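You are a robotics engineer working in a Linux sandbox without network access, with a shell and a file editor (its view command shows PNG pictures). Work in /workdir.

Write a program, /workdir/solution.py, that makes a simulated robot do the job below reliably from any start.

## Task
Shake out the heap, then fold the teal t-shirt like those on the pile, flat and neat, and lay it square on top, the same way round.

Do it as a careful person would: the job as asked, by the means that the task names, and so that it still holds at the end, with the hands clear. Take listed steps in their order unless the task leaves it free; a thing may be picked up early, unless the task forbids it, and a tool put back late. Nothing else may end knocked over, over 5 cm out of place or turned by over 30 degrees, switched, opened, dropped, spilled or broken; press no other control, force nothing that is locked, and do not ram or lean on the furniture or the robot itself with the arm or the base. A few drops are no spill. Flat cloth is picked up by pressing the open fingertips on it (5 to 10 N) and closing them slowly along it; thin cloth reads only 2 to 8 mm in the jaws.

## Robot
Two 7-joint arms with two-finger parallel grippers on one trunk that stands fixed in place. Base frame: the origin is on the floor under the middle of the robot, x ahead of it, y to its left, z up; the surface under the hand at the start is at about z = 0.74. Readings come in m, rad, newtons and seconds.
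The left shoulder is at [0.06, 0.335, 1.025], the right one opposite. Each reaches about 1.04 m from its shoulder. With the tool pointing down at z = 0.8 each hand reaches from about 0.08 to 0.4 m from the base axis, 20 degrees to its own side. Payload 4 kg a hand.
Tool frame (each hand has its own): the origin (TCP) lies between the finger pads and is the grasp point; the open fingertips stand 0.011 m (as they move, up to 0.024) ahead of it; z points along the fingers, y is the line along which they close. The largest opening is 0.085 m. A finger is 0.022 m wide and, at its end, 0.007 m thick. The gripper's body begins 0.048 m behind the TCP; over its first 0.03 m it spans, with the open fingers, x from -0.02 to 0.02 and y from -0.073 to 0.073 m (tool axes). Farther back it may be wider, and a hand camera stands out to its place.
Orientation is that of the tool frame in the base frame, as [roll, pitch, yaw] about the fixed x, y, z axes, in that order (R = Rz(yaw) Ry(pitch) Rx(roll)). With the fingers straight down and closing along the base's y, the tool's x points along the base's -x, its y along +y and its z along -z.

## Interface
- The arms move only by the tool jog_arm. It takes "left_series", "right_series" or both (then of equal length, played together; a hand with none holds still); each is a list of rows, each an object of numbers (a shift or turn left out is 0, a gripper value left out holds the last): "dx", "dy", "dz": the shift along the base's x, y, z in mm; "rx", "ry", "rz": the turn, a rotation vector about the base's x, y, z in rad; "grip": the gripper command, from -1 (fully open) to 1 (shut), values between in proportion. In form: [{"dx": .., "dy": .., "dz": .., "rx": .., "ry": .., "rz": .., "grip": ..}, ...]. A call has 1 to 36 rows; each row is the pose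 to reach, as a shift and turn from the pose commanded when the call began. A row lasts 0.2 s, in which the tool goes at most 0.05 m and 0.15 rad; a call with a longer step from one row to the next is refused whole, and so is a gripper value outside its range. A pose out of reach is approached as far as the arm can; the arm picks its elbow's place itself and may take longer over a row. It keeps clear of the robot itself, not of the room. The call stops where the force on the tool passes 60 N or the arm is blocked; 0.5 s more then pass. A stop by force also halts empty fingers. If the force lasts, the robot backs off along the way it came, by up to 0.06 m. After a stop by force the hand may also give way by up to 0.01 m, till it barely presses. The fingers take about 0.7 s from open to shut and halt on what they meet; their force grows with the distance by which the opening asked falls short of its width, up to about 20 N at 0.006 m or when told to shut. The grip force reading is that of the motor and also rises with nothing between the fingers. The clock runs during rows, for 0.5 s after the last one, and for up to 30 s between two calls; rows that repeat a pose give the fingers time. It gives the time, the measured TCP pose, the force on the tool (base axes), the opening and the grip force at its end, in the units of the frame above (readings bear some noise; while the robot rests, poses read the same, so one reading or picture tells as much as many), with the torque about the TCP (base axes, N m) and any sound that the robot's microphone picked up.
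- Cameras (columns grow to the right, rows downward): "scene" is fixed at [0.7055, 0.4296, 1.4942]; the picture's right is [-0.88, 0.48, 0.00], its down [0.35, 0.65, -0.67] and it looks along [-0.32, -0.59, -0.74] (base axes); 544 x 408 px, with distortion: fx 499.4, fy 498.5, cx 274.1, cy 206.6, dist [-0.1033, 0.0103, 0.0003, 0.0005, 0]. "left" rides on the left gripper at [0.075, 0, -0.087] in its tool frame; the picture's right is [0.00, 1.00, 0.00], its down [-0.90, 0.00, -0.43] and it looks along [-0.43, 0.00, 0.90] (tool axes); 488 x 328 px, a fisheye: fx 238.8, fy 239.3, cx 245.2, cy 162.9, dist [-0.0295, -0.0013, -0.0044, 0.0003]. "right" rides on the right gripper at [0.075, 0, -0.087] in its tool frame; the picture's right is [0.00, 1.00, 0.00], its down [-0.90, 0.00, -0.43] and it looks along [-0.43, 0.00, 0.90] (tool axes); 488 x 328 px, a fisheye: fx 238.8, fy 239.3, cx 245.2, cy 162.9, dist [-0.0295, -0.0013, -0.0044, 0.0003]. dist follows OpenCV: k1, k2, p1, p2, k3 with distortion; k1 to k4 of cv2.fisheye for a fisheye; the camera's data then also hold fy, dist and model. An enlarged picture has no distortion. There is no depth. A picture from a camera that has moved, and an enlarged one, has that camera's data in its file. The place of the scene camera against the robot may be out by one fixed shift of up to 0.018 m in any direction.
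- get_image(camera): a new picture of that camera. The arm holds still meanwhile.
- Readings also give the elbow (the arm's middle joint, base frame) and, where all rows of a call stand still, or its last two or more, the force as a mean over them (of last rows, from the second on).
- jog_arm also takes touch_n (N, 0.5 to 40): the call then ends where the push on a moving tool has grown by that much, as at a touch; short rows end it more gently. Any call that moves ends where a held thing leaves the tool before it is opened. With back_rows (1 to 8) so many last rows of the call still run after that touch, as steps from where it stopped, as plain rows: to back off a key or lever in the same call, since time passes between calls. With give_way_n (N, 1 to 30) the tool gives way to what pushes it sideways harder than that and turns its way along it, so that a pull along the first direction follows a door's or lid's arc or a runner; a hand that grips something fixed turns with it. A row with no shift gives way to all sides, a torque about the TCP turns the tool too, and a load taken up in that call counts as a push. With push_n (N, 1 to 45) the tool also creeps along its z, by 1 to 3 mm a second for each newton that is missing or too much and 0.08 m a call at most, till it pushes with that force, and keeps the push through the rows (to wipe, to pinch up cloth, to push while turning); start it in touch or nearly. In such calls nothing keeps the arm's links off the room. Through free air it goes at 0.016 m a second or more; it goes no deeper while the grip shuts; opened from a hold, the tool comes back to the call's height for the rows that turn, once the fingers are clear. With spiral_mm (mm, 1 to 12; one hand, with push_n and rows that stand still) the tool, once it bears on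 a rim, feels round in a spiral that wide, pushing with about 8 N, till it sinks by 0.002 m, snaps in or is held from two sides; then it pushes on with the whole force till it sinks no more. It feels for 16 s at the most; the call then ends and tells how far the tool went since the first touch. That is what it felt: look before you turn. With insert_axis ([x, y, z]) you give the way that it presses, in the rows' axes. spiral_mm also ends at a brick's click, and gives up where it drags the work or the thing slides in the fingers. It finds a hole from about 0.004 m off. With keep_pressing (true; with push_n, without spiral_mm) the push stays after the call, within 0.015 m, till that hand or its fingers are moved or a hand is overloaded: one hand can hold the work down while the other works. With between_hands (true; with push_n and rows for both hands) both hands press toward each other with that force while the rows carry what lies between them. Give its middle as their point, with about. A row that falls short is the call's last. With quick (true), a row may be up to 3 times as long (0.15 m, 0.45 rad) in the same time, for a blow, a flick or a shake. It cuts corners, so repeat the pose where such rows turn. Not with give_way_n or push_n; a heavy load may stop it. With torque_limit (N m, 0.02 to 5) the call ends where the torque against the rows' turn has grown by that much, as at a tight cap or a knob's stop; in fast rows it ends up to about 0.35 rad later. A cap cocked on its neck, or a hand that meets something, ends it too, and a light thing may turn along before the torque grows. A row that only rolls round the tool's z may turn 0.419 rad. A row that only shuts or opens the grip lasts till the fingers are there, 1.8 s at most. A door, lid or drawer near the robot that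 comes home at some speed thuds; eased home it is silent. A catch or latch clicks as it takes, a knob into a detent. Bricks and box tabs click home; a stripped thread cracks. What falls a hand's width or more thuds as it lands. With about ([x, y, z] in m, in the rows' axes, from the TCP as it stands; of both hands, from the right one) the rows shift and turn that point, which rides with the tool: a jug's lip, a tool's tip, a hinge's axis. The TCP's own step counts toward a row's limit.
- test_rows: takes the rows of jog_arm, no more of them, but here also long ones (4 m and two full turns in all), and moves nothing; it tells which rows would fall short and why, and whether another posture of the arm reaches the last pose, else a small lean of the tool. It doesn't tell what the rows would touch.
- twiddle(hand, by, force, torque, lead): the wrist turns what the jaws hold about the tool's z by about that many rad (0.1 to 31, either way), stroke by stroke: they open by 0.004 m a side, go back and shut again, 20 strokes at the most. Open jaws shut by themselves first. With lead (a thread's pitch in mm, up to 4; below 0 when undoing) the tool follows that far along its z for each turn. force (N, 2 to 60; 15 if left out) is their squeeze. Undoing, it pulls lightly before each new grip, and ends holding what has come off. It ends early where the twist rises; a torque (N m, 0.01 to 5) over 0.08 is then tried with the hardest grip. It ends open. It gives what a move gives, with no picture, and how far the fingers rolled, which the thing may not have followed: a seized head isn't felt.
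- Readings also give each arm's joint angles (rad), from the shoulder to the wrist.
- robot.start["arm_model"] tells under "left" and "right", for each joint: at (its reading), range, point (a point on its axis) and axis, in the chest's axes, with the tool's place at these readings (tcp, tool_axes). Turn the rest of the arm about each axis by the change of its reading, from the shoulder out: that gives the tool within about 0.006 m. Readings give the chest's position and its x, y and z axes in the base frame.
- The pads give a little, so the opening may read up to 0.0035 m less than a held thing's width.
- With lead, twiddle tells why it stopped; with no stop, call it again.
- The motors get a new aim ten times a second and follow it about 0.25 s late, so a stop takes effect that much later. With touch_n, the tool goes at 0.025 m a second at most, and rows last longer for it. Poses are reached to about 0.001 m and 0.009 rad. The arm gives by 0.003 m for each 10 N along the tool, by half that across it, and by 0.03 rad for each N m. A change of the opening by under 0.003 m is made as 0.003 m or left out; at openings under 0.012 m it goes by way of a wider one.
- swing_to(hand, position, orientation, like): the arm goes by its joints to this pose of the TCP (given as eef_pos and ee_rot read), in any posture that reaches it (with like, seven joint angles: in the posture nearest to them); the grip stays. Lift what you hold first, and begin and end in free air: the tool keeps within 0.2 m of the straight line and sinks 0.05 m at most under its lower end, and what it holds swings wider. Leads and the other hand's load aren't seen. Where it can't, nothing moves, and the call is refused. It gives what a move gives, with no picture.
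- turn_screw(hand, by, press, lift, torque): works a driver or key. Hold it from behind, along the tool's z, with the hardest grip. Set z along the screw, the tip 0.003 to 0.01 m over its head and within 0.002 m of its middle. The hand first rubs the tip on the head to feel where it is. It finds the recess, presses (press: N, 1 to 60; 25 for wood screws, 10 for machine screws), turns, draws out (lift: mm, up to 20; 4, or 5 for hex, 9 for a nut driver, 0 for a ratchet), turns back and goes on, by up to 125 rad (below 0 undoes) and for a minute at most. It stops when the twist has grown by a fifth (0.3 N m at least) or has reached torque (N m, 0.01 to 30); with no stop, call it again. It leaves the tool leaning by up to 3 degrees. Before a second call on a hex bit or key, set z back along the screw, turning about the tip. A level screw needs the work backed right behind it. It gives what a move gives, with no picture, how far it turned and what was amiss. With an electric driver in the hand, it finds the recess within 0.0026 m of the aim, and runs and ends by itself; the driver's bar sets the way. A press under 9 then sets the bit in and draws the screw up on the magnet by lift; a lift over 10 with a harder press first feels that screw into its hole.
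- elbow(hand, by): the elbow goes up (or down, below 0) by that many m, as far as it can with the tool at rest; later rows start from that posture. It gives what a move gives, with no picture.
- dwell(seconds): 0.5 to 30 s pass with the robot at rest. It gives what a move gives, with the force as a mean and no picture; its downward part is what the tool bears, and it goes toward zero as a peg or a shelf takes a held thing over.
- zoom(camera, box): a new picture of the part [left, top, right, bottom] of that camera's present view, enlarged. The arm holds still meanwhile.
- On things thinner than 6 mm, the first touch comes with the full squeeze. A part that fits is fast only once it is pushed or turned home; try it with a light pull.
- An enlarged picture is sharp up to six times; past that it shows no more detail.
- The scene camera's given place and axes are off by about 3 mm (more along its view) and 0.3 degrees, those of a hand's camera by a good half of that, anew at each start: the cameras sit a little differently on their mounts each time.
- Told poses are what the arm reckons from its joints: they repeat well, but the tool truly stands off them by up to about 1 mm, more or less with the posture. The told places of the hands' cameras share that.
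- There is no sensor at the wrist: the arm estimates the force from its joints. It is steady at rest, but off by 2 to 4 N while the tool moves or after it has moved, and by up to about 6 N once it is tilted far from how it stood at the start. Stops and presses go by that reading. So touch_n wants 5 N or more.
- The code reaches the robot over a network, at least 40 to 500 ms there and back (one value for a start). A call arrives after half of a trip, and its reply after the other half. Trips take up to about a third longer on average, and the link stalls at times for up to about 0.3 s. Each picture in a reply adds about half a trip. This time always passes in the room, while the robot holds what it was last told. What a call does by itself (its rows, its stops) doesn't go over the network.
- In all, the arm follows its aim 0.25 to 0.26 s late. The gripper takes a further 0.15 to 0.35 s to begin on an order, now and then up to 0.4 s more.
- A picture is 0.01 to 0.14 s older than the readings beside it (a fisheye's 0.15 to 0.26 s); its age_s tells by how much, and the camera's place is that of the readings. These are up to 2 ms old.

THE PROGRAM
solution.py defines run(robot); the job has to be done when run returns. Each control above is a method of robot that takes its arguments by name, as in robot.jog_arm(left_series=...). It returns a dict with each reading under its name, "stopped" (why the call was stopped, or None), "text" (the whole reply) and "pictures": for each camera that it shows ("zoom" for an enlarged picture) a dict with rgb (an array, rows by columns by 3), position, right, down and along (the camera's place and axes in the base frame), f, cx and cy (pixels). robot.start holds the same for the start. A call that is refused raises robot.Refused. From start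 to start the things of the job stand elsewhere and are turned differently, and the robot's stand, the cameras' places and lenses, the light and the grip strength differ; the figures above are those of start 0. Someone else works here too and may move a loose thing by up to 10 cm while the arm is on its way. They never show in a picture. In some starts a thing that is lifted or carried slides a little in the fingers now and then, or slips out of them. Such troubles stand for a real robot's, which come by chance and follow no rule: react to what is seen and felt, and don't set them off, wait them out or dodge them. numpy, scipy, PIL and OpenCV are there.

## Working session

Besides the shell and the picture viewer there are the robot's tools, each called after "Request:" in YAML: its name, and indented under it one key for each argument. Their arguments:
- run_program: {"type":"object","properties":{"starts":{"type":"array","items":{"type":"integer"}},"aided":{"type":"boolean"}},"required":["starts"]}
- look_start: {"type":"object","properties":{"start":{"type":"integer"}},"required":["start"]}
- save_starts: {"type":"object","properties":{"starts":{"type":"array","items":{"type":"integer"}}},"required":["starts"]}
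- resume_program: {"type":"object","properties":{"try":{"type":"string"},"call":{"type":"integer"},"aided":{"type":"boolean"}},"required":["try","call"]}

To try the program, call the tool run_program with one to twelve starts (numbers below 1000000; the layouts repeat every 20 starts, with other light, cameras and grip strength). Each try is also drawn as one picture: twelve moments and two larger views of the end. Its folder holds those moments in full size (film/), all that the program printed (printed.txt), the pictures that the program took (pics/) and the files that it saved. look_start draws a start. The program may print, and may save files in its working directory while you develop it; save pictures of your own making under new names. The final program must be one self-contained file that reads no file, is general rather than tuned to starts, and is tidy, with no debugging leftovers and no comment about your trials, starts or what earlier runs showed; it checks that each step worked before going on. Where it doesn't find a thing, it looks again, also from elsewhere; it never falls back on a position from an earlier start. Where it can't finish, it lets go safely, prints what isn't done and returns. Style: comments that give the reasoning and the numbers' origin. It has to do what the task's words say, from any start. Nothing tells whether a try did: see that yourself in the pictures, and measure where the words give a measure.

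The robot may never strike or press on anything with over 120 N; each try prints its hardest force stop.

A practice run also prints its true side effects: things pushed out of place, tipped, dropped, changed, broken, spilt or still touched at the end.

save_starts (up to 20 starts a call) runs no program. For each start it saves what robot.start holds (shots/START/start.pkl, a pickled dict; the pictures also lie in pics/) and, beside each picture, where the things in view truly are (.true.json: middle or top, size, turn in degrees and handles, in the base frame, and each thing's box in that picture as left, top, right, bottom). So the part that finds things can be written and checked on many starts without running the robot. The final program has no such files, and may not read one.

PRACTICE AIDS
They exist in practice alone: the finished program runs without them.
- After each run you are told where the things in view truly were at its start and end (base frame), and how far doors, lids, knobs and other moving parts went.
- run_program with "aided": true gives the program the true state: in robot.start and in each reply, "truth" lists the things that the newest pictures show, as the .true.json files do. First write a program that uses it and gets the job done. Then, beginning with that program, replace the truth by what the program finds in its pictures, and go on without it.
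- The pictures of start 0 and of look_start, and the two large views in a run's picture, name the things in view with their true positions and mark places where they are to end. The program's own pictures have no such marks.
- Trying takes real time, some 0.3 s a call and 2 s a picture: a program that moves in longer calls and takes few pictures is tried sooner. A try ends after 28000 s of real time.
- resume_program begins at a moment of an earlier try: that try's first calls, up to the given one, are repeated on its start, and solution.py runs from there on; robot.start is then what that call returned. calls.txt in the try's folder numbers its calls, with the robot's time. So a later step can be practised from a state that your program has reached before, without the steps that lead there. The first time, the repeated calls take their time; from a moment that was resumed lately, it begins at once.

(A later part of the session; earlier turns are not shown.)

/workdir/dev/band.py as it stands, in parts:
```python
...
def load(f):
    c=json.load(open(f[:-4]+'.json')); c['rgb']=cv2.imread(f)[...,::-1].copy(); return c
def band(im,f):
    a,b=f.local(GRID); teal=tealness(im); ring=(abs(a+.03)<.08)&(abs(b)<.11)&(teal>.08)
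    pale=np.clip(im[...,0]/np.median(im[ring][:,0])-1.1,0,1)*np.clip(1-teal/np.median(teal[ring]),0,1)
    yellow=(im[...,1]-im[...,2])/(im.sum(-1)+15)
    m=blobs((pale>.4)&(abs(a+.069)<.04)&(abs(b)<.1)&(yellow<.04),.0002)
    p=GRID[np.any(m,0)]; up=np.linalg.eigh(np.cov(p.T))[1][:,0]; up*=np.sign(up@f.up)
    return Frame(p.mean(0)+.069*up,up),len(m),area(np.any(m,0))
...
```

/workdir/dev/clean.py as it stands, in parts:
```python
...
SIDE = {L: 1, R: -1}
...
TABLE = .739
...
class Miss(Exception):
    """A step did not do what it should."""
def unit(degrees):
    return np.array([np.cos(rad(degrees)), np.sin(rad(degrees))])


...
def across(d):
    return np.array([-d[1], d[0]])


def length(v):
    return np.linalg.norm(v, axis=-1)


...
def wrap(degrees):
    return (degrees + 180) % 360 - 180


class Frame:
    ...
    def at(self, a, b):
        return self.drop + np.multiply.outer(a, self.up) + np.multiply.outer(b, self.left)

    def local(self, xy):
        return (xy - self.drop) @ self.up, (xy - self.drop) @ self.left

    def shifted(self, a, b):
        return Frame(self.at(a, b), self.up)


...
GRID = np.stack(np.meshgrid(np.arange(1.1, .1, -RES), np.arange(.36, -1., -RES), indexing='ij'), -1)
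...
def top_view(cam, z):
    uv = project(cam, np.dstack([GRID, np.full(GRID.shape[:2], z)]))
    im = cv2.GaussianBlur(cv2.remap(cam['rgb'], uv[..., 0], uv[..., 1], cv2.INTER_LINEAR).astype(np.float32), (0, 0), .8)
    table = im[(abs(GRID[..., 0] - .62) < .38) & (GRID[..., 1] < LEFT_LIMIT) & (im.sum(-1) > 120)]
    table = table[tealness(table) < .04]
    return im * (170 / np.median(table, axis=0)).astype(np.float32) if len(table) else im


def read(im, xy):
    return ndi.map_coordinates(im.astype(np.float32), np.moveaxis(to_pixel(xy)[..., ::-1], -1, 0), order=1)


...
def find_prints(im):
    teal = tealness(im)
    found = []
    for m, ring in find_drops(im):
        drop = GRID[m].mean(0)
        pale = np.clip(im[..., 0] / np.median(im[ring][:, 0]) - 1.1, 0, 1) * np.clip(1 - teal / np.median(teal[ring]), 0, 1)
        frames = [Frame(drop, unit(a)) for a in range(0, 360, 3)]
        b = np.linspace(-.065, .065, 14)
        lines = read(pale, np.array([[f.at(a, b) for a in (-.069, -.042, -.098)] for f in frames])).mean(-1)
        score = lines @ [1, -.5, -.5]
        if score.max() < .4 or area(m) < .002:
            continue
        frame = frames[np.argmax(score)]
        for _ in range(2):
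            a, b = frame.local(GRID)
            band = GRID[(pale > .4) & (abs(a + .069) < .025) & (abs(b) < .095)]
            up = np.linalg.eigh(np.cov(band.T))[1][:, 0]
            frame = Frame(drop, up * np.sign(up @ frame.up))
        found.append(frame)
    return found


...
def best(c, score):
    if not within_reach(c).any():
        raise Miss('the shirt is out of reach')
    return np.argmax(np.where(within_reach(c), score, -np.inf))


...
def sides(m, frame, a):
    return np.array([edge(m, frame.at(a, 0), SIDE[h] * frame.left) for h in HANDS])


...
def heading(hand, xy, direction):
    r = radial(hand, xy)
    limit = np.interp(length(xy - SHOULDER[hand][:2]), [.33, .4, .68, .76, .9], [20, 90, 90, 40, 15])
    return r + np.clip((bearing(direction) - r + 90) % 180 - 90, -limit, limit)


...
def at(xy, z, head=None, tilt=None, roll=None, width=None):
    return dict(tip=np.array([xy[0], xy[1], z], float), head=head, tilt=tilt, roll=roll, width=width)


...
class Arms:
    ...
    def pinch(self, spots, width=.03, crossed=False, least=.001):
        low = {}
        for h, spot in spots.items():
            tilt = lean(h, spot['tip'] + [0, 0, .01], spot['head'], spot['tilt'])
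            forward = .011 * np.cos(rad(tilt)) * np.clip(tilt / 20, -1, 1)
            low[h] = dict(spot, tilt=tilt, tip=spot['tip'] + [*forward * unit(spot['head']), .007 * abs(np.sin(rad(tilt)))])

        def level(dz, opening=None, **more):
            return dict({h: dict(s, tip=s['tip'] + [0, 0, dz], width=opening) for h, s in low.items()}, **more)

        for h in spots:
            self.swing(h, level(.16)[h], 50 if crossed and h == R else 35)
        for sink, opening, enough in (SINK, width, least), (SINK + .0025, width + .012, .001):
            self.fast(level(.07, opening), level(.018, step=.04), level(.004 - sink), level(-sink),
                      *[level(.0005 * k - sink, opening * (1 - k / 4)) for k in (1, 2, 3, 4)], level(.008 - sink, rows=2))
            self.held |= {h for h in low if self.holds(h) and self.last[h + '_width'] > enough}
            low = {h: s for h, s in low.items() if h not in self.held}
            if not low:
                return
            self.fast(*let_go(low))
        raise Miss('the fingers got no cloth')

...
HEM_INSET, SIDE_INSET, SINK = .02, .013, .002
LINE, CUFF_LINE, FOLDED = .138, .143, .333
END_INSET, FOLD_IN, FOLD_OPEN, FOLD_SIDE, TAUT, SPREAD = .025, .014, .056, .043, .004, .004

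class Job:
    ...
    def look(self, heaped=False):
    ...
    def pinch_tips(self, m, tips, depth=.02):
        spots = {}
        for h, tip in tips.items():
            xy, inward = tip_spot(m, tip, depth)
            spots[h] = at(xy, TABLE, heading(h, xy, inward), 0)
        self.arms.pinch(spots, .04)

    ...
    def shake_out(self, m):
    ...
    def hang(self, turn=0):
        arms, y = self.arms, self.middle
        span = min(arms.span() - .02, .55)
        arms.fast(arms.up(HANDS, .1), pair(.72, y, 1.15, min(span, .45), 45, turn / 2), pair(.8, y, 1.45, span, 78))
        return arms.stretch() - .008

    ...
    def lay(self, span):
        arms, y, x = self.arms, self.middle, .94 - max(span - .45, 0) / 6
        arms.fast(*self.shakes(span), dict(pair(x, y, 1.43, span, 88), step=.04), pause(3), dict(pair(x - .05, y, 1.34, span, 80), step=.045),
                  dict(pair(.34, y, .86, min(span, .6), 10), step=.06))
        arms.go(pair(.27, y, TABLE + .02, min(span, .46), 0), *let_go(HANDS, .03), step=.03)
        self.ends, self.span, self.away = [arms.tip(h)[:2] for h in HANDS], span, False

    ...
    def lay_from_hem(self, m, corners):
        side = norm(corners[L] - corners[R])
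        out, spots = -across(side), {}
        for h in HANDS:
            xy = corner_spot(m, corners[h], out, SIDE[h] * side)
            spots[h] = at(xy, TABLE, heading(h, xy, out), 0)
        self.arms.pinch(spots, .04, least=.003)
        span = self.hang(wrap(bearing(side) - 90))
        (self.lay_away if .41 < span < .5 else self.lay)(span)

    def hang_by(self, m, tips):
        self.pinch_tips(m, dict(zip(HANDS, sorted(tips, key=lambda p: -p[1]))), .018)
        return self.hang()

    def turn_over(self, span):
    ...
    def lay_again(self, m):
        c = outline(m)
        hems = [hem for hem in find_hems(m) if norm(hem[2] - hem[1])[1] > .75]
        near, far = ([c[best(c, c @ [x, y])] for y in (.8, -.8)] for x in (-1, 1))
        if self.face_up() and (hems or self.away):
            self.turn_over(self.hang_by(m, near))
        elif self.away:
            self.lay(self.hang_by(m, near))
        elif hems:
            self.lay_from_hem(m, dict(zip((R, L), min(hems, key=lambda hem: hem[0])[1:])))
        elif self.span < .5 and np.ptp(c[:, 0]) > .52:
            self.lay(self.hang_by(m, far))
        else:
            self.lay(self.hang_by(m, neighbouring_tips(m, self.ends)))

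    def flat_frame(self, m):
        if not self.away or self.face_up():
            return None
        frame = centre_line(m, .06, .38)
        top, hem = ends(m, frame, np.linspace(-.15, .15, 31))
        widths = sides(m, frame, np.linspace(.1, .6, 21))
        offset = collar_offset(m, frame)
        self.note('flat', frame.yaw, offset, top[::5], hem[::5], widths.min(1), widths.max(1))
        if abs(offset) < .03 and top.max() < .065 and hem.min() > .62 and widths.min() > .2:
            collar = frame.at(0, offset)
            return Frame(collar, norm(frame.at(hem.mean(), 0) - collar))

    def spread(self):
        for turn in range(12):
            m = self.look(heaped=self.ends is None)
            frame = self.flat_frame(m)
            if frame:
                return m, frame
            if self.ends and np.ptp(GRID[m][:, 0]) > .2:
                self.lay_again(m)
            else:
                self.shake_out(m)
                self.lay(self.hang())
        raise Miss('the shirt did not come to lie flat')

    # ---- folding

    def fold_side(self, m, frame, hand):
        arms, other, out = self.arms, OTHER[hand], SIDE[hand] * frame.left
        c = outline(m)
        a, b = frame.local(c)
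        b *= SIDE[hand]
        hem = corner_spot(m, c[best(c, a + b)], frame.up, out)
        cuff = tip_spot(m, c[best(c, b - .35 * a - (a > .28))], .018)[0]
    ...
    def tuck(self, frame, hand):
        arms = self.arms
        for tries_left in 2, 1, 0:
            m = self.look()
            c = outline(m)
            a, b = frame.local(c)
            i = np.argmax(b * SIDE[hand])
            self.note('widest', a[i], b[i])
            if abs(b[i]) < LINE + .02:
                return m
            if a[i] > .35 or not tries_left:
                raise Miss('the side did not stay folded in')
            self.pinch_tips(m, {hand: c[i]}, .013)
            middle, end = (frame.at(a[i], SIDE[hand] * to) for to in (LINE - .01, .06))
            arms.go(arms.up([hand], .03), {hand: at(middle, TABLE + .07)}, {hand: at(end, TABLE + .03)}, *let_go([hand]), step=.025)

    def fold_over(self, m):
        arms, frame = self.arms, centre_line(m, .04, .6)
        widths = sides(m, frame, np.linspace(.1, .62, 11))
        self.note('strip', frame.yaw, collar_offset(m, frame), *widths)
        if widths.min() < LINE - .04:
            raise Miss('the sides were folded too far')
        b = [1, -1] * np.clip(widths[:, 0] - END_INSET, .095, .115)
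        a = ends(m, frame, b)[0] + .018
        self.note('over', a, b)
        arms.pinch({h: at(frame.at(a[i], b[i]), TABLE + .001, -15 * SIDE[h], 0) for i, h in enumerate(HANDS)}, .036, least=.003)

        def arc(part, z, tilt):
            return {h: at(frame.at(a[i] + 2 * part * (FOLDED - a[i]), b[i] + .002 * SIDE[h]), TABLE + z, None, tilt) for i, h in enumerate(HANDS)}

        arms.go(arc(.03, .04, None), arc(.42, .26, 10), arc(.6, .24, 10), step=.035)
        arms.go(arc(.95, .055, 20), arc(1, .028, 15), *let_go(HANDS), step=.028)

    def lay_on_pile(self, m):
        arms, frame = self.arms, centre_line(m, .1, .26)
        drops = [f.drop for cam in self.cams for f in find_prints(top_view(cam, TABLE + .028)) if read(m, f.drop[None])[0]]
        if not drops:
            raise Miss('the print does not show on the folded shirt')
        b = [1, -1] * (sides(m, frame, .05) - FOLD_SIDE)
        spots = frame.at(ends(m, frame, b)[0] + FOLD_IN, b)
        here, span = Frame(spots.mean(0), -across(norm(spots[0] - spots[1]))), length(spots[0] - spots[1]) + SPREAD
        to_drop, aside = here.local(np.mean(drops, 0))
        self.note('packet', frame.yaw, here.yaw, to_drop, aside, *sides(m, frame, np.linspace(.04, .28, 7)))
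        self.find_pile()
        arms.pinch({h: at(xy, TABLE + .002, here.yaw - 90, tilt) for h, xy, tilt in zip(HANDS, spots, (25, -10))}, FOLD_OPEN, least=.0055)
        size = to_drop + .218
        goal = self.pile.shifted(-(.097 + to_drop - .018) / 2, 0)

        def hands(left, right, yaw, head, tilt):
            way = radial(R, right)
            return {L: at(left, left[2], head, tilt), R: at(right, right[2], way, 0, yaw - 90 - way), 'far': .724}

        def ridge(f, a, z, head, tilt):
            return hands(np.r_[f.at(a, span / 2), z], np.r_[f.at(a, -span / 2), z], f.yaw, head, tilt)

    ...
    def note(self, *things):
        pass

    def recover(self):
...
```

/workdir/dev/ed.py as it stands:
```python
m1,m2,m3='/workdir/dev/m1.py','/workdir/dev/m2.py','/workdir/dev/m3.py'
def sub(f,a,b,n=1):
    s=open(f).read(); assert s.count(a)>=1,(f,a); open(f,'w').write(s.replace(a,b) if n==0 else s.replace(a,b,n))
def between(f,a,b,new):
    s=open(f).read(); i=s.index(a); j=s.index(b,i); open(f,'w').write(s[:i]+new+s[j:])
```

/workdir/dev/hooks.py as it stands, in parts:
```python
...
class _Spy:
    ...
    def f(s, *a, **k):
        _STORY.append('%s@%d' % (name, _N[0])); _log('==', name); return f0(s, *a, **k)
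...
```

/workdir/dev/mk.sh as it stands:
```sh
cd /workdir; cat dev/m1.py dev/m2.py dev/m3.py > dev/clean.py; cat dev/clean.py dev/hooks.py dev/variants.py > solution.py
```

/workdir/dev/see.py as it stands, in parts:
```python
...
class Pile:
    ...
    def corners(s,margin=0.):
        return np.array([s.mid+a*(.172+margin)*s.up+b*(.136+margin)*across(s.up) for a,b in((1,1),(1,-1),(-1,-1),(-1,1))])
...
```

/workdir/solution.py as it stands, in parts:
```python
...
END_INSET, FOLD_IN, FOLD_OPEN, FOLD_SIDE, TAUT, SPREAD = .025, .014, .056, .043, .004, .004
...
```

```bash
cd /workdir && python3 - <<'E'
exec(open('/workdir/dev/ed.py').read())
# pinch: second try deeper in the cloth
sub(m2,"""            low = {h: s for h, s in low.items() if h not in self.held}
""","""            low = {h: dict(s, tip=s['tip'] + s.get('deeper', 0)) for h, s in low.items() if h not in self.held}
""")
sub(m3,"spots[h] = at(xy, TABLE, heading(h, xy, inward), 0)\n        self.arms.pinch(spots, .04)","spots[h] = dict(at(xy, TABLE, heading(h, xy, inward), 0), deeper=np.r_[.02 * inward, 0])\n        self.arms.pinch(spots, .04)")
sub(m3,"out, spots = -across(side), {}","out, spots = across(side) * np.sign(across(side) @ (corners[L] - GRID[m].mean(0))), {}")
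sub(m3,"""    def hang_by(self, m, tips):
""","""    def hang_by(self, m, tips):
        if length(tips[0] - tips[1]) < .2:
            raise Miss('no two corners lie apart')
""")
sub(m3,"near, far = ([c[best(c, c @ [x, y])] for y in (.8, -.8)] for x in (-1, 1))","near, far = ([c[best(c, c @ [x, y])] for y in (1, -1)] for x in (-1.2, .85))")
sub(m3,"elif self.span < .5 and np.ptp(c[:, 0]) > .52:","elif self.span < .5 and np.ptp(c[:, 0]) > .52 and length(far[0] - far[1]) > .22:")
between(m3,"        if abs(offset) < .03 and","    # ---- folding","""        if abs(offset) < .03 and top.max() < .065 and hem.min() > .62 and widths.min() > .2:
            return frame

    def spread(self):
        for turn in range(12):
            m = self.look(heaped=self.ends is None)
            frame = self.flat_frame(m)
            if frame:
                return m, frame
            try:
                if self.ends and np.ptp(GRID[m][:, 0]) > .2:
                    self.lay_again(m)
                else:
                    self.shake_out(m)
                    self.lay(self.hang())
            except (Miss, self.arms.robot.Refused) as problem:
                print('shaking out anew:', problem)
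                self.recover()
        raise Miss('the shirt did not come to lie flat')

""")
sub(m3,"""            i = np.argmax(b * SIDE[hand])
            self.note('widest', a[i], b[i])
            if abs(b[i]) < LINE + .02:
""","""            beyond = b * SIDE[hand] - np.interp(a, [.1, .66], [CUFF_LINE + .022, LINE + .04])
            i = np.argmax(beyond)
            self.note('widest', a[i], b[i], beyond[i])
            if beyond[i] < 0:
""")
sub(m3,"for to in (LINE - .01, .06))","for to in (CUFF_LINE - .01, .05))")
sub(m3,"if widths.min() < LINE - .04:","if widths.min() < .08:")
sub(m3,"np.clip(widths[:, 0] - END_INSET, .095, .115)","np.clip(widths[:, 0] - END_INSET, END_LEAST, .115)")
sub(m3,"END_INSET, FOLD_IN,","END_LEAST = .095\nEND_INSET, FOLD_IN,")
between(m3,"        drops = [f.drop for cam","        b = [1, -1] * (sides(m, frame, .05)","")
sub(m3,"""        to_drop, aside = here.local(np.mean(drops, 0))
        self.note('packet', frame.yaw, here.yaw, to_drop, aside, *sides(m, frame, np.linspace(.04, .28, 7)))
""","""        prints = [f for cam in self.cams for f in find_prints(top_view(cam, TABLE + .03)) if length(f.drop - here.at(.105, 0)) < .06]
        to_drop, aside, askew = np.mean([(*here.local(f.drop), wrap(f.yaw - here.yaw)) for f in prints or [here.shifted(.105, 0)]], 0)
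        self.note('packet', frame.yaw, here.yaw, to_drop, aside, askew, float(len(prints)), *sides(m, frame, np.linspace(.04, .28, 7)))
""")
sub(m3,"goal = self.pile.shifted(-(.097 + to_drop - .018) / 2, 0)","goal = Frame(self.pile.at(.016 - to_drop, 0), unit(self.pile.yaw - .8 * askew))")
sub(m1,"""            band = GRID[(pale > .4) & (abs(a + .069) < .025) & (abs(b) < .095)]
            up = np.linalg.eigh(np.cov(band.T))[1][:, 0]
            frame = Frame(drop, up * np.sign(up @ frame.up))
""","""            band = GRID[(pale > .4) & ~ndi.binary_dilation(m, iterations=3) & (abs(a + .069) < .025) & (abs(b) < .095)]
            up = np.linalg.eigh(np.cov(band.T))[1][:, 0]
            frame = Frame(drop, up * np.sign(up @ frame.up))
            frame = frame.shifted(frame.local(band.mean(0))[0] + .069, 0)
""")
sub(m3,"LINE, CUFF_LINE, FOLDED = .138, .143, .333","LINE, CUFF_LINE, FOLDED = .138, .128, .333")
E
sh dev/mk.sh; mkdir -p /tmp/w; cd /tmp/w && python3 /workdir/dev/dry.py uft 2>&1 | tail -60;  python3 /workdir/dev/dry.py f "CUFF_LINE=.112" 2>&1 | tail -40; cd /workdir; python3 dev/band.py 021 10,17 | grep table; cat dev/fake.py | head -70
```

```text
     flat 1.969 -0.002 [0.037 0.013 0.005 0.016 0.005 0.016 0.038] [0.683 0.682 0.682 0.682 0.682 0.681 0.681] [0.228 0.228] [0.299 0.301]
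side 7 right
    swing gap 0.03 ['<lambda>', 'fold_side', 'pinch']
    ['<lambda>', 'fold_side', 'pinch'] gap 0.05 low 0.80 q1 [ 0.7 -0.1] [ 0.8 -0.1] [np.float64(-0.0), np.float64(-0.3)]
     flap 0.078 0.157
    ['attempt', '<lambda>', 'fold_side'] gap 0.08 low 0.78 q1 [-0.1 -0.1] [0.8 0.2] [np.float64(0.8), np.float64(-0.6)]
side 7 left
     flap 0.078 0.115
over
     strip 1.872 0.0 [0.14  0.14  0.14  0.141 0.141 0.141 0.14  0.14  0.14  0.141 0.141] [0.141 0.141 0.141 0.14  0.14  0.14  0.141 0.141 0.141 0.141 0.14 ]
     over [0.037 0.037] [ 0.115 -0.115]
pile
     packet 1.948 1.651 0.116 0.0 0.349 2.0 [0.14  0.139 0.139 0.14  0.141 0.139 0.14 ] [0.139 0.14  0.14  0.141 0.14  0.14  0.141]
     start 0.334 0.0
back
    ['new', 'look', 'clear'] gap 0.23 low 0.97 q1 [0.1 0. ] [0.1 0. ] [np.float64(2.7), np.float64(2.4)]
side 8 right
    swing gap 0.03 ['<lambda>', 'fold_side', 'pinch']
    ['<lambda>', 'fold_side', 'pinch'] gap 0.05 low 0.80 q1 [ 0.6 -0.1] [ 0.8 -0.1] [np.float64(-0.0), np.float64(-0.3)]
    ['attempt', '<lambda>', 'fold_side'] gap 0.08 low 0.78 q1 [-0.1 -0.1] [0.8 0.2] [np.float64(0.8), np.float64(-0.6)]
side 8 left
over
pile
     start 0.335 0.0
back
    ['new', 'look', 'clear'] gap 0.23 low 0.97 q1 [0.1 0. ] [0.1 0. ] [np.float64(2.7), np.float64(2.4)]
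side 12 right
    swing gap 0.03 ['<lambda>', 'fold_side', 'pinch']
    ['<lambda>', 'fold_side', 'pinch'] gap 0.05 low 0.80 q1 [ 0.7 -0.2] [ 0.8 -0.1] [np.float64(0.1), np.float64(-0.3)]
    ['attempt', '<lambda>', 'fold_side'] gap 0.06 low 0.78 q1 [ 0.  -0.2] [0.8 0.1] [np.float64(0.8), np.float64(-0.5)]
side 12 left
over
pile
     start 0.335 14.0
back
    ['new', 'look', 'clear'] gap 0.23 low 0.97 q1 [0.1 0. ] [0.1 0. ] [np.float64(2.7), np.float64(2.4)]
side 18 right
    swing gap 0.03 ['<lambda>', 'fold_side', 'pinch']
    ['<lambda>', 'fold_side', 'pinch'] gap 0.05 low 0.80 q1 [ 0.7 -0.2] [ 0.8 -0.1] [np.float64(0.1), np.float64(-0.3)]
    ['attempt', '<lambda>', 'fold_side'] gap 0.06 low 0.78 q1 [ 0.  -0.2] [0.8 0.1] [np.float64(0.8), np.float64(-0.5)]
side 18 left
over
pile
     start 0.335 0.0
back
    ['new', 'look', 'clear'] gap 0.23 low 0.97 q1 [0.1 0. ] [0.1 0. ] [np.float64(2.7), np.float64(2.4)]
side 10 right
    swing gap 0.03 ['<lambda>', 'fold_side', 'pinch']
    ['<lambda>', 'fold_side', 'pinch'] gap 0.05 low 0.80 q1 [ 0.7 -0.2] [ 0.8 -0.1] [np.float64(0.1), np.float64(-0.3)]
    ['attempt', '<lambda>', 'fold_side'] gap 0.06 low 0.78 q1 [ 0.  -0.2] [0.8 0.1] [np.float64(0.8), np.float64(-0.5)]
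side 10 left
over
pile
     start 0.335 5.0
back
    ['new', 'look', 'clear'] gap 0.23 low 0.97 q1 [0.1 0. ] [0.1 0. ] [np.float64(2.7), np.float64(2.4)]
tuck
   MISS the side did not stay folded in
tuck
   MISS the side did not stay folded in
    ['new', 'look', 'clear'] gap 0.23 low 0.97 q1 [0.1 0. ] [0.1 0. ] [np.float64(2.7), np.float64(2.4)]
side 8 right
    swing gap 0.03 ['<lambda>', 'fold_side', 'pinch']
    ['<lambda>', 'fold_side', 'pinch'] gap 0.05 low 0.80 q1 [ 0.6 -0.1] [ 0.8 -0.1] [np.float64(-0.0), np.float64(-0.3)]
    ['attempt', '<lambda>', 'fold_side'] gap 0.08 low 0.78 q1 [-0.3 -0.1] [0.8 0.2] [np.float64(0.8), np.float64(-0.6)]
side 8 left
over
pile
     start 0.335 0.0
back
    ['new', 'look', 'clear'] gap 0.23 low 0.97 q1 [0.1 0. ] [0.1 0. ] [np.float64(2.7), np.float64(2.4)]
side 12 right
    swing gap 0.03 ['<lambda>', 'fold_side', 'pinch']
    ['<lambda>', 'fold_side', 'pinch'] gap 0.05 low 0.80 q1 [ 0.7 -0.2] [ 0.8 -0.1] [np.float64(0.1), np.float64(-0.3)]
    ['attempt', '<lambda>', 'fold_side'] gap 0.06 low 0.78 q1 [-0.1 -0.2] [0.8 0.1] [np.float64(0.8), np.float64(-0.5)]
side 12 left
over
pile
     start 0.335 14.0
back
    ['new', 'look', 'clear'] gap 0.23 low 0.97 q1 [0.1 0. ] [0.1 0. ] [np.float64(2.7), np.float64(2.4)]
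side 18 right
    swing gap 0.03 ['<lambda>', 'fold_side', 'pinch']
    ['<lambda>', 'fold_side', 'pinch'] gap 0.05 low 0.80 q1 [ 0.7 -0.2] [ 0.8 -0.1] [np.float64(0.1), np.float64(-0.3)]
    ['attempt', '<lambda>', 'fold_side'] gap 0.06 low 0.78 q1 [-0.1 -0.2] [0.8 0.1] [np.float64(0.8), np.float64(-0.5)]
side 18 left
over
pile
     start 0.335 0.0
back
    ['new', 'look', 'clear'] gap 0.23 low 0.97 q1 [0.1 0. ] [0.1 0. ] [np.float64(2.7), np.float64(2.4)]
side 10 right
    swing gap 0.03 ['<lambda>', 'fold_side', 'pinch']
    ['<lambda>', 'fold_side', 'pinch'] gap 0.05 low 0.80 q1 [ 0.7 -0.2] [ 0.8 -0.1] [np.float64(0.1), np.float64(-0.3)]
    ['attempt', '<lambda>', 'fold_side'] gap 0.06 low 0.78 q1 [-0.1 -0.2] [0.8 0.1] [np.float64(0.8), np.float64(-0.5)]
side 10 left
over
pile
     start 0.335 5.0
back
   /111_left.png table drop [0.098 0.014] band [0.098 0.011] yaw -5.6 -5.5 in drop frame [-0.     -0.0031] 1 0.00397
   112_right.png table drop [0.099 0.018] band [0.099 0.016] yaw -5.7 -5.6 in drop frame [ 0.     -0.0024] 1 0.0041
   /155_left.png table drop [ 0.105 -0.01 ] band [ 0.105 -0.009] yaw -4.3 -4.3 in drop frame [0.0002 0.0003] 1 0.00416
   156_right.png table drop [ 0.107 -0.005] band [ 0.108 -0.008] yaw -4.6 -4.7 in drop frame [ 0.0004 -0.0027] 1 0.00424
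   158_right.png table drop [ 0.107 -0.003] band [ 0.106 -0.01 ] yaw -5.0 -5.1 in drop frame [ 0.     -0.0072] 1 0.00394
"""Kinematics-only stand-in: catches code errors and unreachable rows before a real run."""
import traceback,sys,pickle,numpy as np,json
sys.path.insert(0,'/workdir/dev')
from kin import *
class Fake:
    span=.45
    class Refused(Exception): pass
    def __init__(s,start=0):
        s.start=pickle.load(open(f'/workdir/shots/{start}/start.pkl','rb')); s.start['truth']=json.load(open(f'/workdir/shots/{start}/pics/000_right.true.json'))['things']
        s.st=dict(s.start); s.q={h:np.array(s.st[h+'_joint angles']) for h in('left','right')}
    def out(s):
        for h in s.q:
            P,T=fk(h,s.q[h]); s.st[h+'_eef_pos']=P.tolist(); s.st[h+'_ee_rot']=Rot.from_matrix(T).as_euler('xyz').tolist(); s.st[h+'_joint angles']=s.q[h].tolist(); s.st[h+'_elbow']=fk(h,s.q[h],True)[3][3].tolist()
        s.st['text']=''; return dict(s.st)
    def jog_arm(s,left_series=None,right_series=None,quick=False,**kw):
        ser={h:r for h,r in(('left',left_series),('right',right_series)) if r}; n=len(left_series or right_series); assert n<=36 and all(len(r)==n for r in ser.values())
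        st={h:(np.array(s.st[h+'_eef_pos']),Rot.from_euler('xyz',s.st[h+'_ee_rot'])) for h in ser}; pv=dict(st); k=3 if quick else 1; g=9; Q1=[]; low=9
        for i in range(n):
            for h in ser:
                r=ser[h][i]; P,T=st[h]; pp,pr=pv[h]
                p=P+np.array([r.get(a,0) for a in('dx','dy','dz')])/1e3; Q=Rot.from_rotvec([r.get(a,0) for a in('rx','ry','rz')])*T
                assert np.linalg.norm(p-pp)<=.05*k and (Q*pr.inv()).magnitude()<=.15*k,(h,i,np.linalg.norm(p-pp),(Q*pr.inv()).magnitude())
                assert -1<=r.get('grip',0)<=1
                if 'grip' in r: s.st[h+'_width']=max(.004,(1-r['grip'])*.0425)
                pv[h]=p,Q; s.q[h],e=track(h,s.q[h],p,Q)
                if e>.003: print('   SHORT',h,i,p.round(3),round(e,3),s.q[h].round(2))
                P,r=skeleton(h,s.q[h]); low=min(low,(P[:22,2]-r[:22]).min())
            g=min(g,gap(s.q)); Q1.append([s.q[h][0] for h in s.q])
            if kw.get('touch_n') and np.linalg.norm(fk('left',s.q['left'])[0]-fk('right',s.q['right'])[0])>s.span: break
        if g<.06 or low<.8 or np.abs(Q1).max()>2 or max(abs(q[6]) for q in s.q.values())>2.7: print('   ',[f.name for f in traceback.extract_stack()[-6:-1] if f.name not in('go','fast','<module>')],'gap %.2f low %.2f q1'%(g,low),np.min(Q1,0).round(1),np.max(Q1,0).round(1),[q[6].round(1) for q in s.q.values()])
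        s.st['stopped']='touch' if kw.get('touch_n') else None
        s.st['clock']+=.6+.2*n
        return s.out()
    def swing_to(s,hand,position,orientation,like=None):
        s.q[hand],e=track(hand,like,np.array(position),Rot.from_euler('xyz',orientation),200); assert e<.003
        if gap(s.q)<.06: print('    swing gap %.2f'%gap(s.q),[f.name for f in traceback.extract_stack()[-5:-2]])
        return s.out()
    def get_image(s,camera):
        o=s.out(); return o
    def zoom(s,**k): return s.out()
```

Request:
save_starts:
  starts: [60,61,62,63,64,65,66,67,68,69,70,71,72,73,74,75,76,77,78,79]

```text
shots/60: start.pkl, pics/000_scene.true.json, pics/000_right.true.json, pics/000_left.true.json
shots/61: start.pkl, pics/000_scene.true.json, pics/000_right.true.json, pics/000_left.true.json
shots/62: start.pkl, pics/000_scene.true.json, pics/000_right.true.json, pics/000_left.true.json
shots/63: start.pkl, pics/000_scene.true.json, pics/000_right.true.json, pics/000_left.true.json
shots/64: start.pkl, pics/000_scene.true.json, pics/000_right.true.json, pics/000_left.true.json
shots/65: start.pkl, pics/000_scene.true.json, pics/000_right.true.json, pics/000_left.true.json
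shots/66: start.pkl, pics/000_scene.true.json, pics/000_right.true.json, pics/000_left.true.json
shots/67: start.pkl, pics/000_scene.true.json, pics/000_right.true.json, pics/000_left.true.json
shots/68: start.pkl, pics/000_scene.true.json, pics/000_right.true.json, pics/000_left.true.json
shots/69: start.pkl, pics/000_scene.true.json, pics/000_right.true.json, pics/000_left.true.json
shots/70: start.pkl, pics/000_scene.true.json, pics/000_right.true.json, pics/000_left.true.json
shots/71: start.pkl, pics/000_scene.true.json, pics/000_right.true.json, pics/000_left.true.json
shots/72: start.pkl, pics/000_scene.true.json, pics/000_right.true.json, pics/000_left.true.json
shots/73: start.pkl, pics/000_scene.true.json, pics/000_right.true.json, pics/000_left.true.json
shots/74: start.pkl, pics/000_scene.true.json, pics/000_right.true.json, pics/000_left.true.json
shots/75: start.pkl, pics/000_scene.true.json, pics/000_right.true.json, pics/000_left.true.json
shots/76: start.pkl, pics/000_scene.true.json, pics/000_right.true.json, pics/000_left.true.json
shots/77: start.pkl, pics/000_scene.true.json, pics/000_right.true.json, pics/000_left.true.json
shots/78: start.pkl, pics/000_scene.true.json, pics/000_right.true.json, pics/000_left.true.json
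shots/79: start.pkl, pics/000_scene.true.json, pics/000_right.true.json, pics/000_left.true.json
```

```bash
cd /workdir && cat > dev/setvar.py <<'E'
import pickle,sys
def write(variants,limit=3800,snap=(),force=False):
    S={s:[round(float(v),4) for v in pickle.load(open(f'/workdir/shots/{s}/start.pkl','rb'))['right_eef_pos']] for s in variants}
    open('/workdir/dev/variants.py','w').write(f'STARTS = {S}\nLIMIT = {limit}; SNAP = {snap!r}; FORCE = {force}\nVARIANTS = {variants!r}\n')
E
python3 - <<'E'
import sys; sys.path.insert(0,'/workdir/dev')
from setvar import write
A=dict(LINE=.138,CUFF_LINE=.13); B=dict(LINE=.138,CUFF_LINE=.118); C=dict(LINE=.131,CUFF_LINE=.125)
write({62:A,64:B,70:C,74:dict(B,FOLD_SIDE=.028),79:dict(A,FOLD_SIDE=.028),78:dict(C,END_LEAST=.088),68:A,75:B,72:C,67:A,71:dict(B,END_LEAST=.085),60:C},limit=3700)
E
sed -i "s/^STARTS = \[\[.*$//" dev/hooks.py; sh dev/mk.sh; tail -4 solution.py | cut -c1-400; python3 -c "import ast;ast.parse(open('/workdir/solution.py').read())"
```

```text
STARTS = {62: [0.5201, -0.1586, 1.0241], 64: [0.489, -0.2374, 1.0474], 70: [0.5204, -0.1573, 1.0273], 74: [0.4211, -0.1848, 1.1191], 79: [0.4111, -0.2059, 1.1091], 78: [0.437, -0.1425, 1.0732], 68: [0.4161, -0.1956, 1.0778], 75: [0.5105, -0.1859, 1.0264], 72: [0.4271, -0.1692, 1.0772], 67: [0.4101, -0.2076, 1.1212], 71: [0.4384, -0.1387, 1.0625], 60: [0.4166, -0.1959, 1.0915]}
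LIMIT = 3700; SNAP = (); FORCE = False
VARIANTS = {62: {'LINE': 0.138, 'CUFF_LINE': 0.13}, 64: {'LINE': 0.138, 'CUFF_LINE': 0.118}, 70: {'LINE': 0.131, 'CUFF_LINE': 0.125}, 74: {'LINE': 0.138, 'CUFF_LINE': 0.118, 'FOLD_SIDE': 0.028}, 79: {'LINE': 0.138, 'CUFF_LINE': 0.13, 'FOLD_SIDE': 0.028}, 78: {'LINE': 0.131, 'CUFF_LINE': 0.125, 'END_LEAST': 0.088}, 68: {'LINE': 0.138, 'CUFF_LINE': 0.13}, 75: {'LINE': 0.138, 'CUFF_LINE': 0.118}, 72:
```

Request:
run_program:
  starts: [62,64,70,74,79,78,68,75,72,67,71,60]
  aided: true

```text
start 62: the program ran to its end; ended at 357 s after 84 calls; force stops 0; side effects: none; picture: runs/023_start62/film.png
truly, at the start (base frame, m): teal t-shirt middle [0.498, -0.122, 0.78], its own corners (two of the hem, then the upper outer ends) [[0.372, -0.118, 0.742], [0.519, -0.111, 0.741], [0.4, -0.244, 0.741], [0.419, -0.058, 0.741]], the middle of its top edge [0.633, -0.152, 0.743], 13% lying open
truly, at the end (base frame, m): teal t-shirt middle [0.415, -0.562, 0.793], its own corners (two of the hem, then the upper outer ends) [[0.558, -0.52, 0.796], [0.551, -0.632, 0.789], [0.489, -0.606, 0.789], [0.473, -0.477, 0.795]], the middle of its top edge [0.589, -0.571, 0.781], 28% lying open
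variant 62 {'LINE': 0.138, 'CUFF_LINE': 0.13}
CHECK OK
shake_out@7 704 lay_from_hem@28 462 fold_side@43 fold_side@52 fold_over@61 lay_on_pile@71 calls 84 real 2840

start 64: the program ran to its end; ended at 387 s after 94 calls; force stops 0; side effects: none; picture: runs/023_start64/film.png
truly, at the start (base frame, m): teal t-shirt middle [0.498, -0.122, 0.78], its own corners (two of the hem, then the upper outer ends) [[0.372, -0.118, 0.742], [0.519, -0.111, 0.741], [0.4, -0.244, 0.741], [0.42, -0.058, 0.741]], the middle of its top edge [0.633, -0.152, 0.743], 13% lying open; folded t-shirt middle [0.447, -0.547, 0.769], turned -92.0 degrees; folded t-shirt middle [0.462, -0.547, 0.749], turned -93.0 degrees
truly, at the end (base frame, m): teal t-shirt middle [0.422, -0.55, 0.794], its own corners (two of the hem, then the upper outer ends) [[0.565, -0.513, 0.784], [0.529, -0.623, 0.796], [0.469, -0.615, 0.793], [0.496, -0.504, 0.788]], the middle of its top edge [0.598, -0.556, 0.781], 27% lying open
variant 64 {'LINE': 0.138, 'CUFF_LINE': 0.118}
CHECK OK
shake_out@7 775 hang_by@28 658 lay_from_hem@40 481 fold_side@53 fold_side@62 fold_over@71 lay_on_pile@81 calls 94 real 3052

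start 70: the program ran to its end; ended at 381 s after 94 calls; force stops 0; side effects: none; picture: runs/023_start70/film.png
truly, at the start (base frame, m): teal t-shirt middle [0.498, -0.122, 0.78], its own corners (two of the hem, then the upper outer ends) [[0.372, -0.118, 0.742], [0.519, -0.111, 0.741], [0.4, -0.244, 0.741], [0.419, -0.058, 0.741]], the middle of its top edge [0.633, -0.152, 0.743], 13% lying open
truly, at the end (base frame, m): teal t-shirt middle [0.423, -0.638, 0.793], its own corners (two of the hem, then the upper outer ends) [[0.541, -0.613, 0.799], [0.544, -0.689, 0.788], [0.504, -0.632, 0.793], [0.485, -0.574, 0.788]], the middle of its top edge [0.602, -0.644, 0.781], 28% lying open
variant 70 {'LINE': 0.131, 'CUFF_LINE': 0.125}
CHECK OK
shake_out@7 777 hang_by@28 611 lay_from_hem@40 456 fold_side@53 fold_side@62 fold_over@71 lay_on_pile@81 calls 94 real 2946

start 74: the program ran to its end; ended at 411 s after 99 calls; force stops 0; side effects: none; picture: runs/023_start74/film.png
truly, at the start (base frame, m): teal t-shirt middle [0.498, -0.122, 0.78], its own corners (two of the hem, then the upper outer ends) [[0.372, -0.118, 0.742], [0.519, -0.111, 0.741], [0.4, -0.244, 0.741], [0.42, -0.058, 0.741]], the middle of its top edge [0.633, -0.152, 0.743], 13% lying open
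truly, at the end (base frame, m): teal t-shirt middle [0.417, -0.607, 0.794], its own corners (two of the hem, then the upper outer ends) [[0.56, -0.529, 0.785], [0.568, -0.656, 0.785], [0.506, -0.584, 0.797], [0.416, -0.531, 0.795]], the middle of its top edge [0.584, -0.564, 0.781], 26% lying open
variant 74 {'LINE': 0.138, 'CUFF_LINE': 0.118, 'FOLD_SIDE': 0.028}
not done: the shirt sticks out beyond the pile
time limit
shake_out@7 775 hang_by@28 594 lay_from_hem@40 469 fold_side@55 fold_side@64 fold_over@73 lay_on_pile@85 recover@98 calls 99 real 3326

start 79: the program ran to its end; ended at 485 s after 110 calls; force stops 0; side effects: none; picture: runs/023_start79/film.png
truly, at the start (base frame, m): teal t-shirt middle [0.498, -0.122, 0.78], its own corners (two of the hem, then the upper outer ends) [[0.372, -0.118, 0.742], [0.519, -0.111, 0.741], [0.4, -0.244, 0.741], [0.42, -0.058, 0.741]], the middle of its top edge [0.633, -0.152, 0.743], 13% lying open
truly, at the end (base frame, m): teal t-shirt middle [0.422, -0.638, 0.792], its own corners (two of the hem, then the upper outer ends) [[0.544, -0.576, 0.796], [0.541, -0.714, 0.797], [0.498, -0.705, 0.79], [0.479, -0.558, 0.789]], the middle of its top edge [0.59, -0.619, 0.781], 27% lying open
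variant 79 {'LINE': 0.138, 'CUFF_LINE': 0.13, 'FOLD_SIDE': 0.028}
CHECK OK
shake_out@7 502 lay_from_hem@28 337 hang_by@42 707 lay_from_hem@54 477 fold_side@69 fold_side@78 fold_over@87 lay_on_pile@97 calls 110 real 3665

start 78: the program ran to its end; ended at 374 s after 94 calls; force stops 0; side effects: none; picture: runs/023_start78/film.png
truly, at the start (base frame, m): teal t-shirt middle [0.502, -0.158, 0.781], its own corners (two of the hem, then the upper outer ends) [[0.628, -0.161, 0.742], [0.481, -0.169, 0.741], [0.6, -0.036, 0.741], [0.581, -0.221, 0.741]], the middle of its top edge [0.367, -0.128, 0.743], 13% lying open
truly, at the end (base frame, m): teal t-shirt middle [0.43, -0.656, 0.792], its own corners (two of the hem, then the upper outer ends) [[0.545, -0.608, 0.79], [0.565, -0.68, 0.781], [0.534, -0.658, 0.797], [0.496, -0.693, 0.788]], the middle of its top edge [0.605, -0.614, 0.787], 27% lying open
variant 78 {'LINE': 0.131, 'CUFF_LINE': 0.125, 'END_LEAST': 0.088}
CHECK OK
shake_out@7 743 hang_by@28 622 lay_from_hem@40 478 fold_side@53 fold_side@62 fold_over@71 lay_on_pile@81 calls 94 real 3130

start 68: the program ran to its end; ended at 546 s after 140 calls; force stops 0; side effects: none; picture: runs/023_start68/film.png
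truly, at the start (base frame, m): teal t-shirt middle [0.494, -0.145, 0.793], its own corners (two of the hem, then the upper outer ends) [[0.574, -0.175, 0.742], [0.546, -0.16, 0.742], [0.591, -0.064, 0.751], [0.571, -0.097, 0.748]], the middle of its top edge [0.465, -0.153, 0.836], 11% lying open; folded t-shirt middle [0.461, -0.512, 0.769], turned -73.0 degrees
truly, at the end (base frame, m): teal t-shirt middle [0.473, -0.512, 0.794], its own corners (two of the hem, then the upper outer ends) [[0.594, -0.412, 0.786], [0.626, -0.532, 0.786], [0.576, -0.525, 0.802], [0.434, -0.386, 0.791]], the middle of its top edge [0.631, -0.435, 0.777], 29% lying open
variant 68 {'LINE': 0.138, 'CUFF_LINE': 0.13}
not done: the shirt sticks out beyond the pile
time limit
shake_out@7 778 hang_by@28 625 lay_from_hem@40 367 hang_by@52 489 hang_by@64 488 turn_over@69 lay_from_hem@76 465 fold_side@91 fold_side@100 fold_over@116 lay_on_pile@126 recover@139 calls 140 real 3923

start 75: the program ran to its end; ended at 466 s after 120 calls; force stops 0; side effects: none; picture: runs/023_start75/film.png
truly, at the start (base frame, m): teal t-shirt middle [0.494, -0.145, 0.793], its own corners (two of the hem, then the upper outer ends) [[0.574, -0.175, 0.742], [0.546, -0.161, 0.742], [0.591, -0.064, 0.751], [0.571, -0.097, 0.748]], the middle of its top edge [0.465, -0.153, 0.836], 11% lying open; folded t-shirt middle [0.464, -0.522, 0.769], turned -81.0 degrees; folded t-shirt middle [0.475, -0.511, 0.749], turned -82.0 degrees
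truly, at the end (base frame, m): teal t-shirt middle [0.443, -0.539, 0.794], its own corners (two of the hem, then the upper outer ends) [[0.555, -0.496, 0.781], [0.556, -0.596, 0.788], [0.484, -0.615, 0.798], [0.475, -0.485, 0.802]], the middle of its top edge [0.632, -0.523, 0.781], 29% lying open
variant 75 {'LINE': 0.138, 'CUFF_LINE': 0.118}
not done: the shirt sticks out beyond the pile
time limit
shake_out@7 778 hang_by@28 673 lay_from_hem@40 466 hang_by@53 597 turn_over@58 lay_from_hem@65 473 fold_side@78 fold_side@87 fold_over@96 lay_on_pile@106 recover@119 calls 120 real 3603

start 72: the program ran to its end; ended at 506 s after 122 calls; force stops 0; side effects: none; picture: runs/023_start72/film.png
truly, at the start (base frame, m): teal t-shirt middle [0.494, -0.145, 0.793], its own corners (two of the hem, then the upper outer ends) [[0.574, -0.175, 0.742], [0.546, -0.161, 0.742], [0.591, -0.064, 0.751], [0.571, -0.097, 0.748]], the middle of its top edge [0.465, -0.153, 0.836], 11% lying open
truly, at the end (base frame, m): teal t-shirt middle [0.458, -0.645, 0.792], its own corners (two of the hem, then the upper outer ends) [[0.616, -0.634, 0.782], [0.572, -0.738, 0.785], [0.534, -0.608, 0.802], [0.523, -0.564, 0.793]], the middle of its top edge [0.632, -0.68, 0.781], 28% lying open
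variant 72 {'LINE': 0.131, 'CUFF_LINE': 0.125}
not done: the shirt sticks out beyond the pile
time limit
shake_out@7 776 hang_by@28 659 lay_from_hem@40 457 hang_by@53 581 turn_over@58 lay_from_hem@65 458 fold_side@80 fold_side@89 fold_over@98 lay_on_pile@108 recover@121 calls 122 real 3814

start 67: the program ran to its end; ended at 652 s after 158 calls; force stops 0; side effects: none; picture: runs/023_start67/film.png
truly, at the start (base frame, m): teal t-shirt middle [0.506, -0.135, 0.793], its own corners (two of the hem, then the upper outer ends) [[0.426, -0.105, 0.742], [0.454, -0.119, 0.742], [0.409, -0.216, 0.751], [0.429, -0.183, 0.748]], the middle of its top edge [0.535, -0.127, 0.836], 11% lying open
truly, at the end (base frame, m): teal t-shirt middle [0.456, -0.497, 0.794], its own corners (two of the hem, then the upper outer ends) [[0.613, -0.472, 0.781], [0.605, -0.583, 0.796], [0.46, -0.583, 0.793], [0.516, -0.386, 0.798]], the middle of its top edge [0.63, -0.499, 0.781], 27% lying open
variant 67 {'LINE': 0.138, 'CUFF_LINE': 0.13}
CHECK OK
shake_out@7 774 hang_by@28 616 lay_from_hem@40 417 hang_by@52 383 hang_by@64 459 hang_by@76 522 hang_by@88 542 turn_over@93 lay_from_hem@100 489 fold_side@115 fold_side@124 fold_over@133 lay_on_pile@145 calls 158 real 4304

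start 71: the program ran to its end; ended at 548 s after 136 calls; force stops 0; side effects: none; picture: runs/023_start71/film.png
truly, at the start (base frame, m): teal t-shirt middle [0.506, -0.135, 0.793], its own corners (two of the hem, then the upper outer ends) [[0.426, -0.105, 0.742], [0.454, -0.119, 0.742], [0.409, -0.216, 0.751], [0.429, -0.183, 0.748]], the middle of its top edge [0.535, -0.127, 0.836], 11% lying open
truly, at the end (base frame, m): teal t-shirt middle [0.426, -0.67, 0.791], its own corners (two of the hem, then the upper outer ends) [[0.541, -0.623, 0.802], [0.536, -0.762, 0.784], [0.554, -0.668, 0.787], [0.478, -0.58, 0.8]], the middle of its top edge [0.613, -0.669, 0.781], 30% lying open
variant 71 {'LINE': 0.138, 'CUFF_LINE': 0.118, 'END_LEAST': 0.085}
not done: the shirt sticks out beyond the pile
time limit
shake_out@7 778 hang_by@28 562 hang_by@40 711 lay_from_hem@52 472 hang_by@67 581 turn_over@72 lay_from_hem@79 468 fold_side@94 fold_side@103 fold_over@112 lay_on_pile@122 recover@135 calls 136 real 3952

start 60: the program ran to its end; ended at 483 s after 122 calls; force stops 0; side effects: none; picture: runs/023_start60/film.png
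truly, at the start (base frame, m): teal t-shirt middle [0.494, -0.145, 0.793], its own corners (two of the hem, then the upper outer ends) [[0.574, -0.175, 0.742], [0.546, -0.16, 0.742], [0.591, -0.064, 0.751], [0.571, -0.097, 0.748]], the middle of its top edge [0.465, -0.153, 0.836], 11% lying open
truly, at the end (base frame, m): teal t-shirt middle [0.443, -0.62, 0.793], its own corners (two of the hem, then the upper outer ends) [[0.561, -0.589, 0.793], [0.562, -0.696, 0.789], [0.527, -0.611, 0.795], [0.505, -0.508, 0.794]], the middle of its top edge [0.632, -0.612, 0.781], 28% lying open
variant 60 {'LINE': 0.131, 'CUFF_LINE': 0.125}
not done: the shirt sticks out beyond the pile
time limit
shake_out@7 778 hang_by@28 680 lay_from_hem@40 464 hang_by@53 560 turn_over@58 lay_from_hem@65 449 fold_side@80 fold_side@89 fold_over@98 lay_on_pile@108 recover@121 calls 122 real 3591
```

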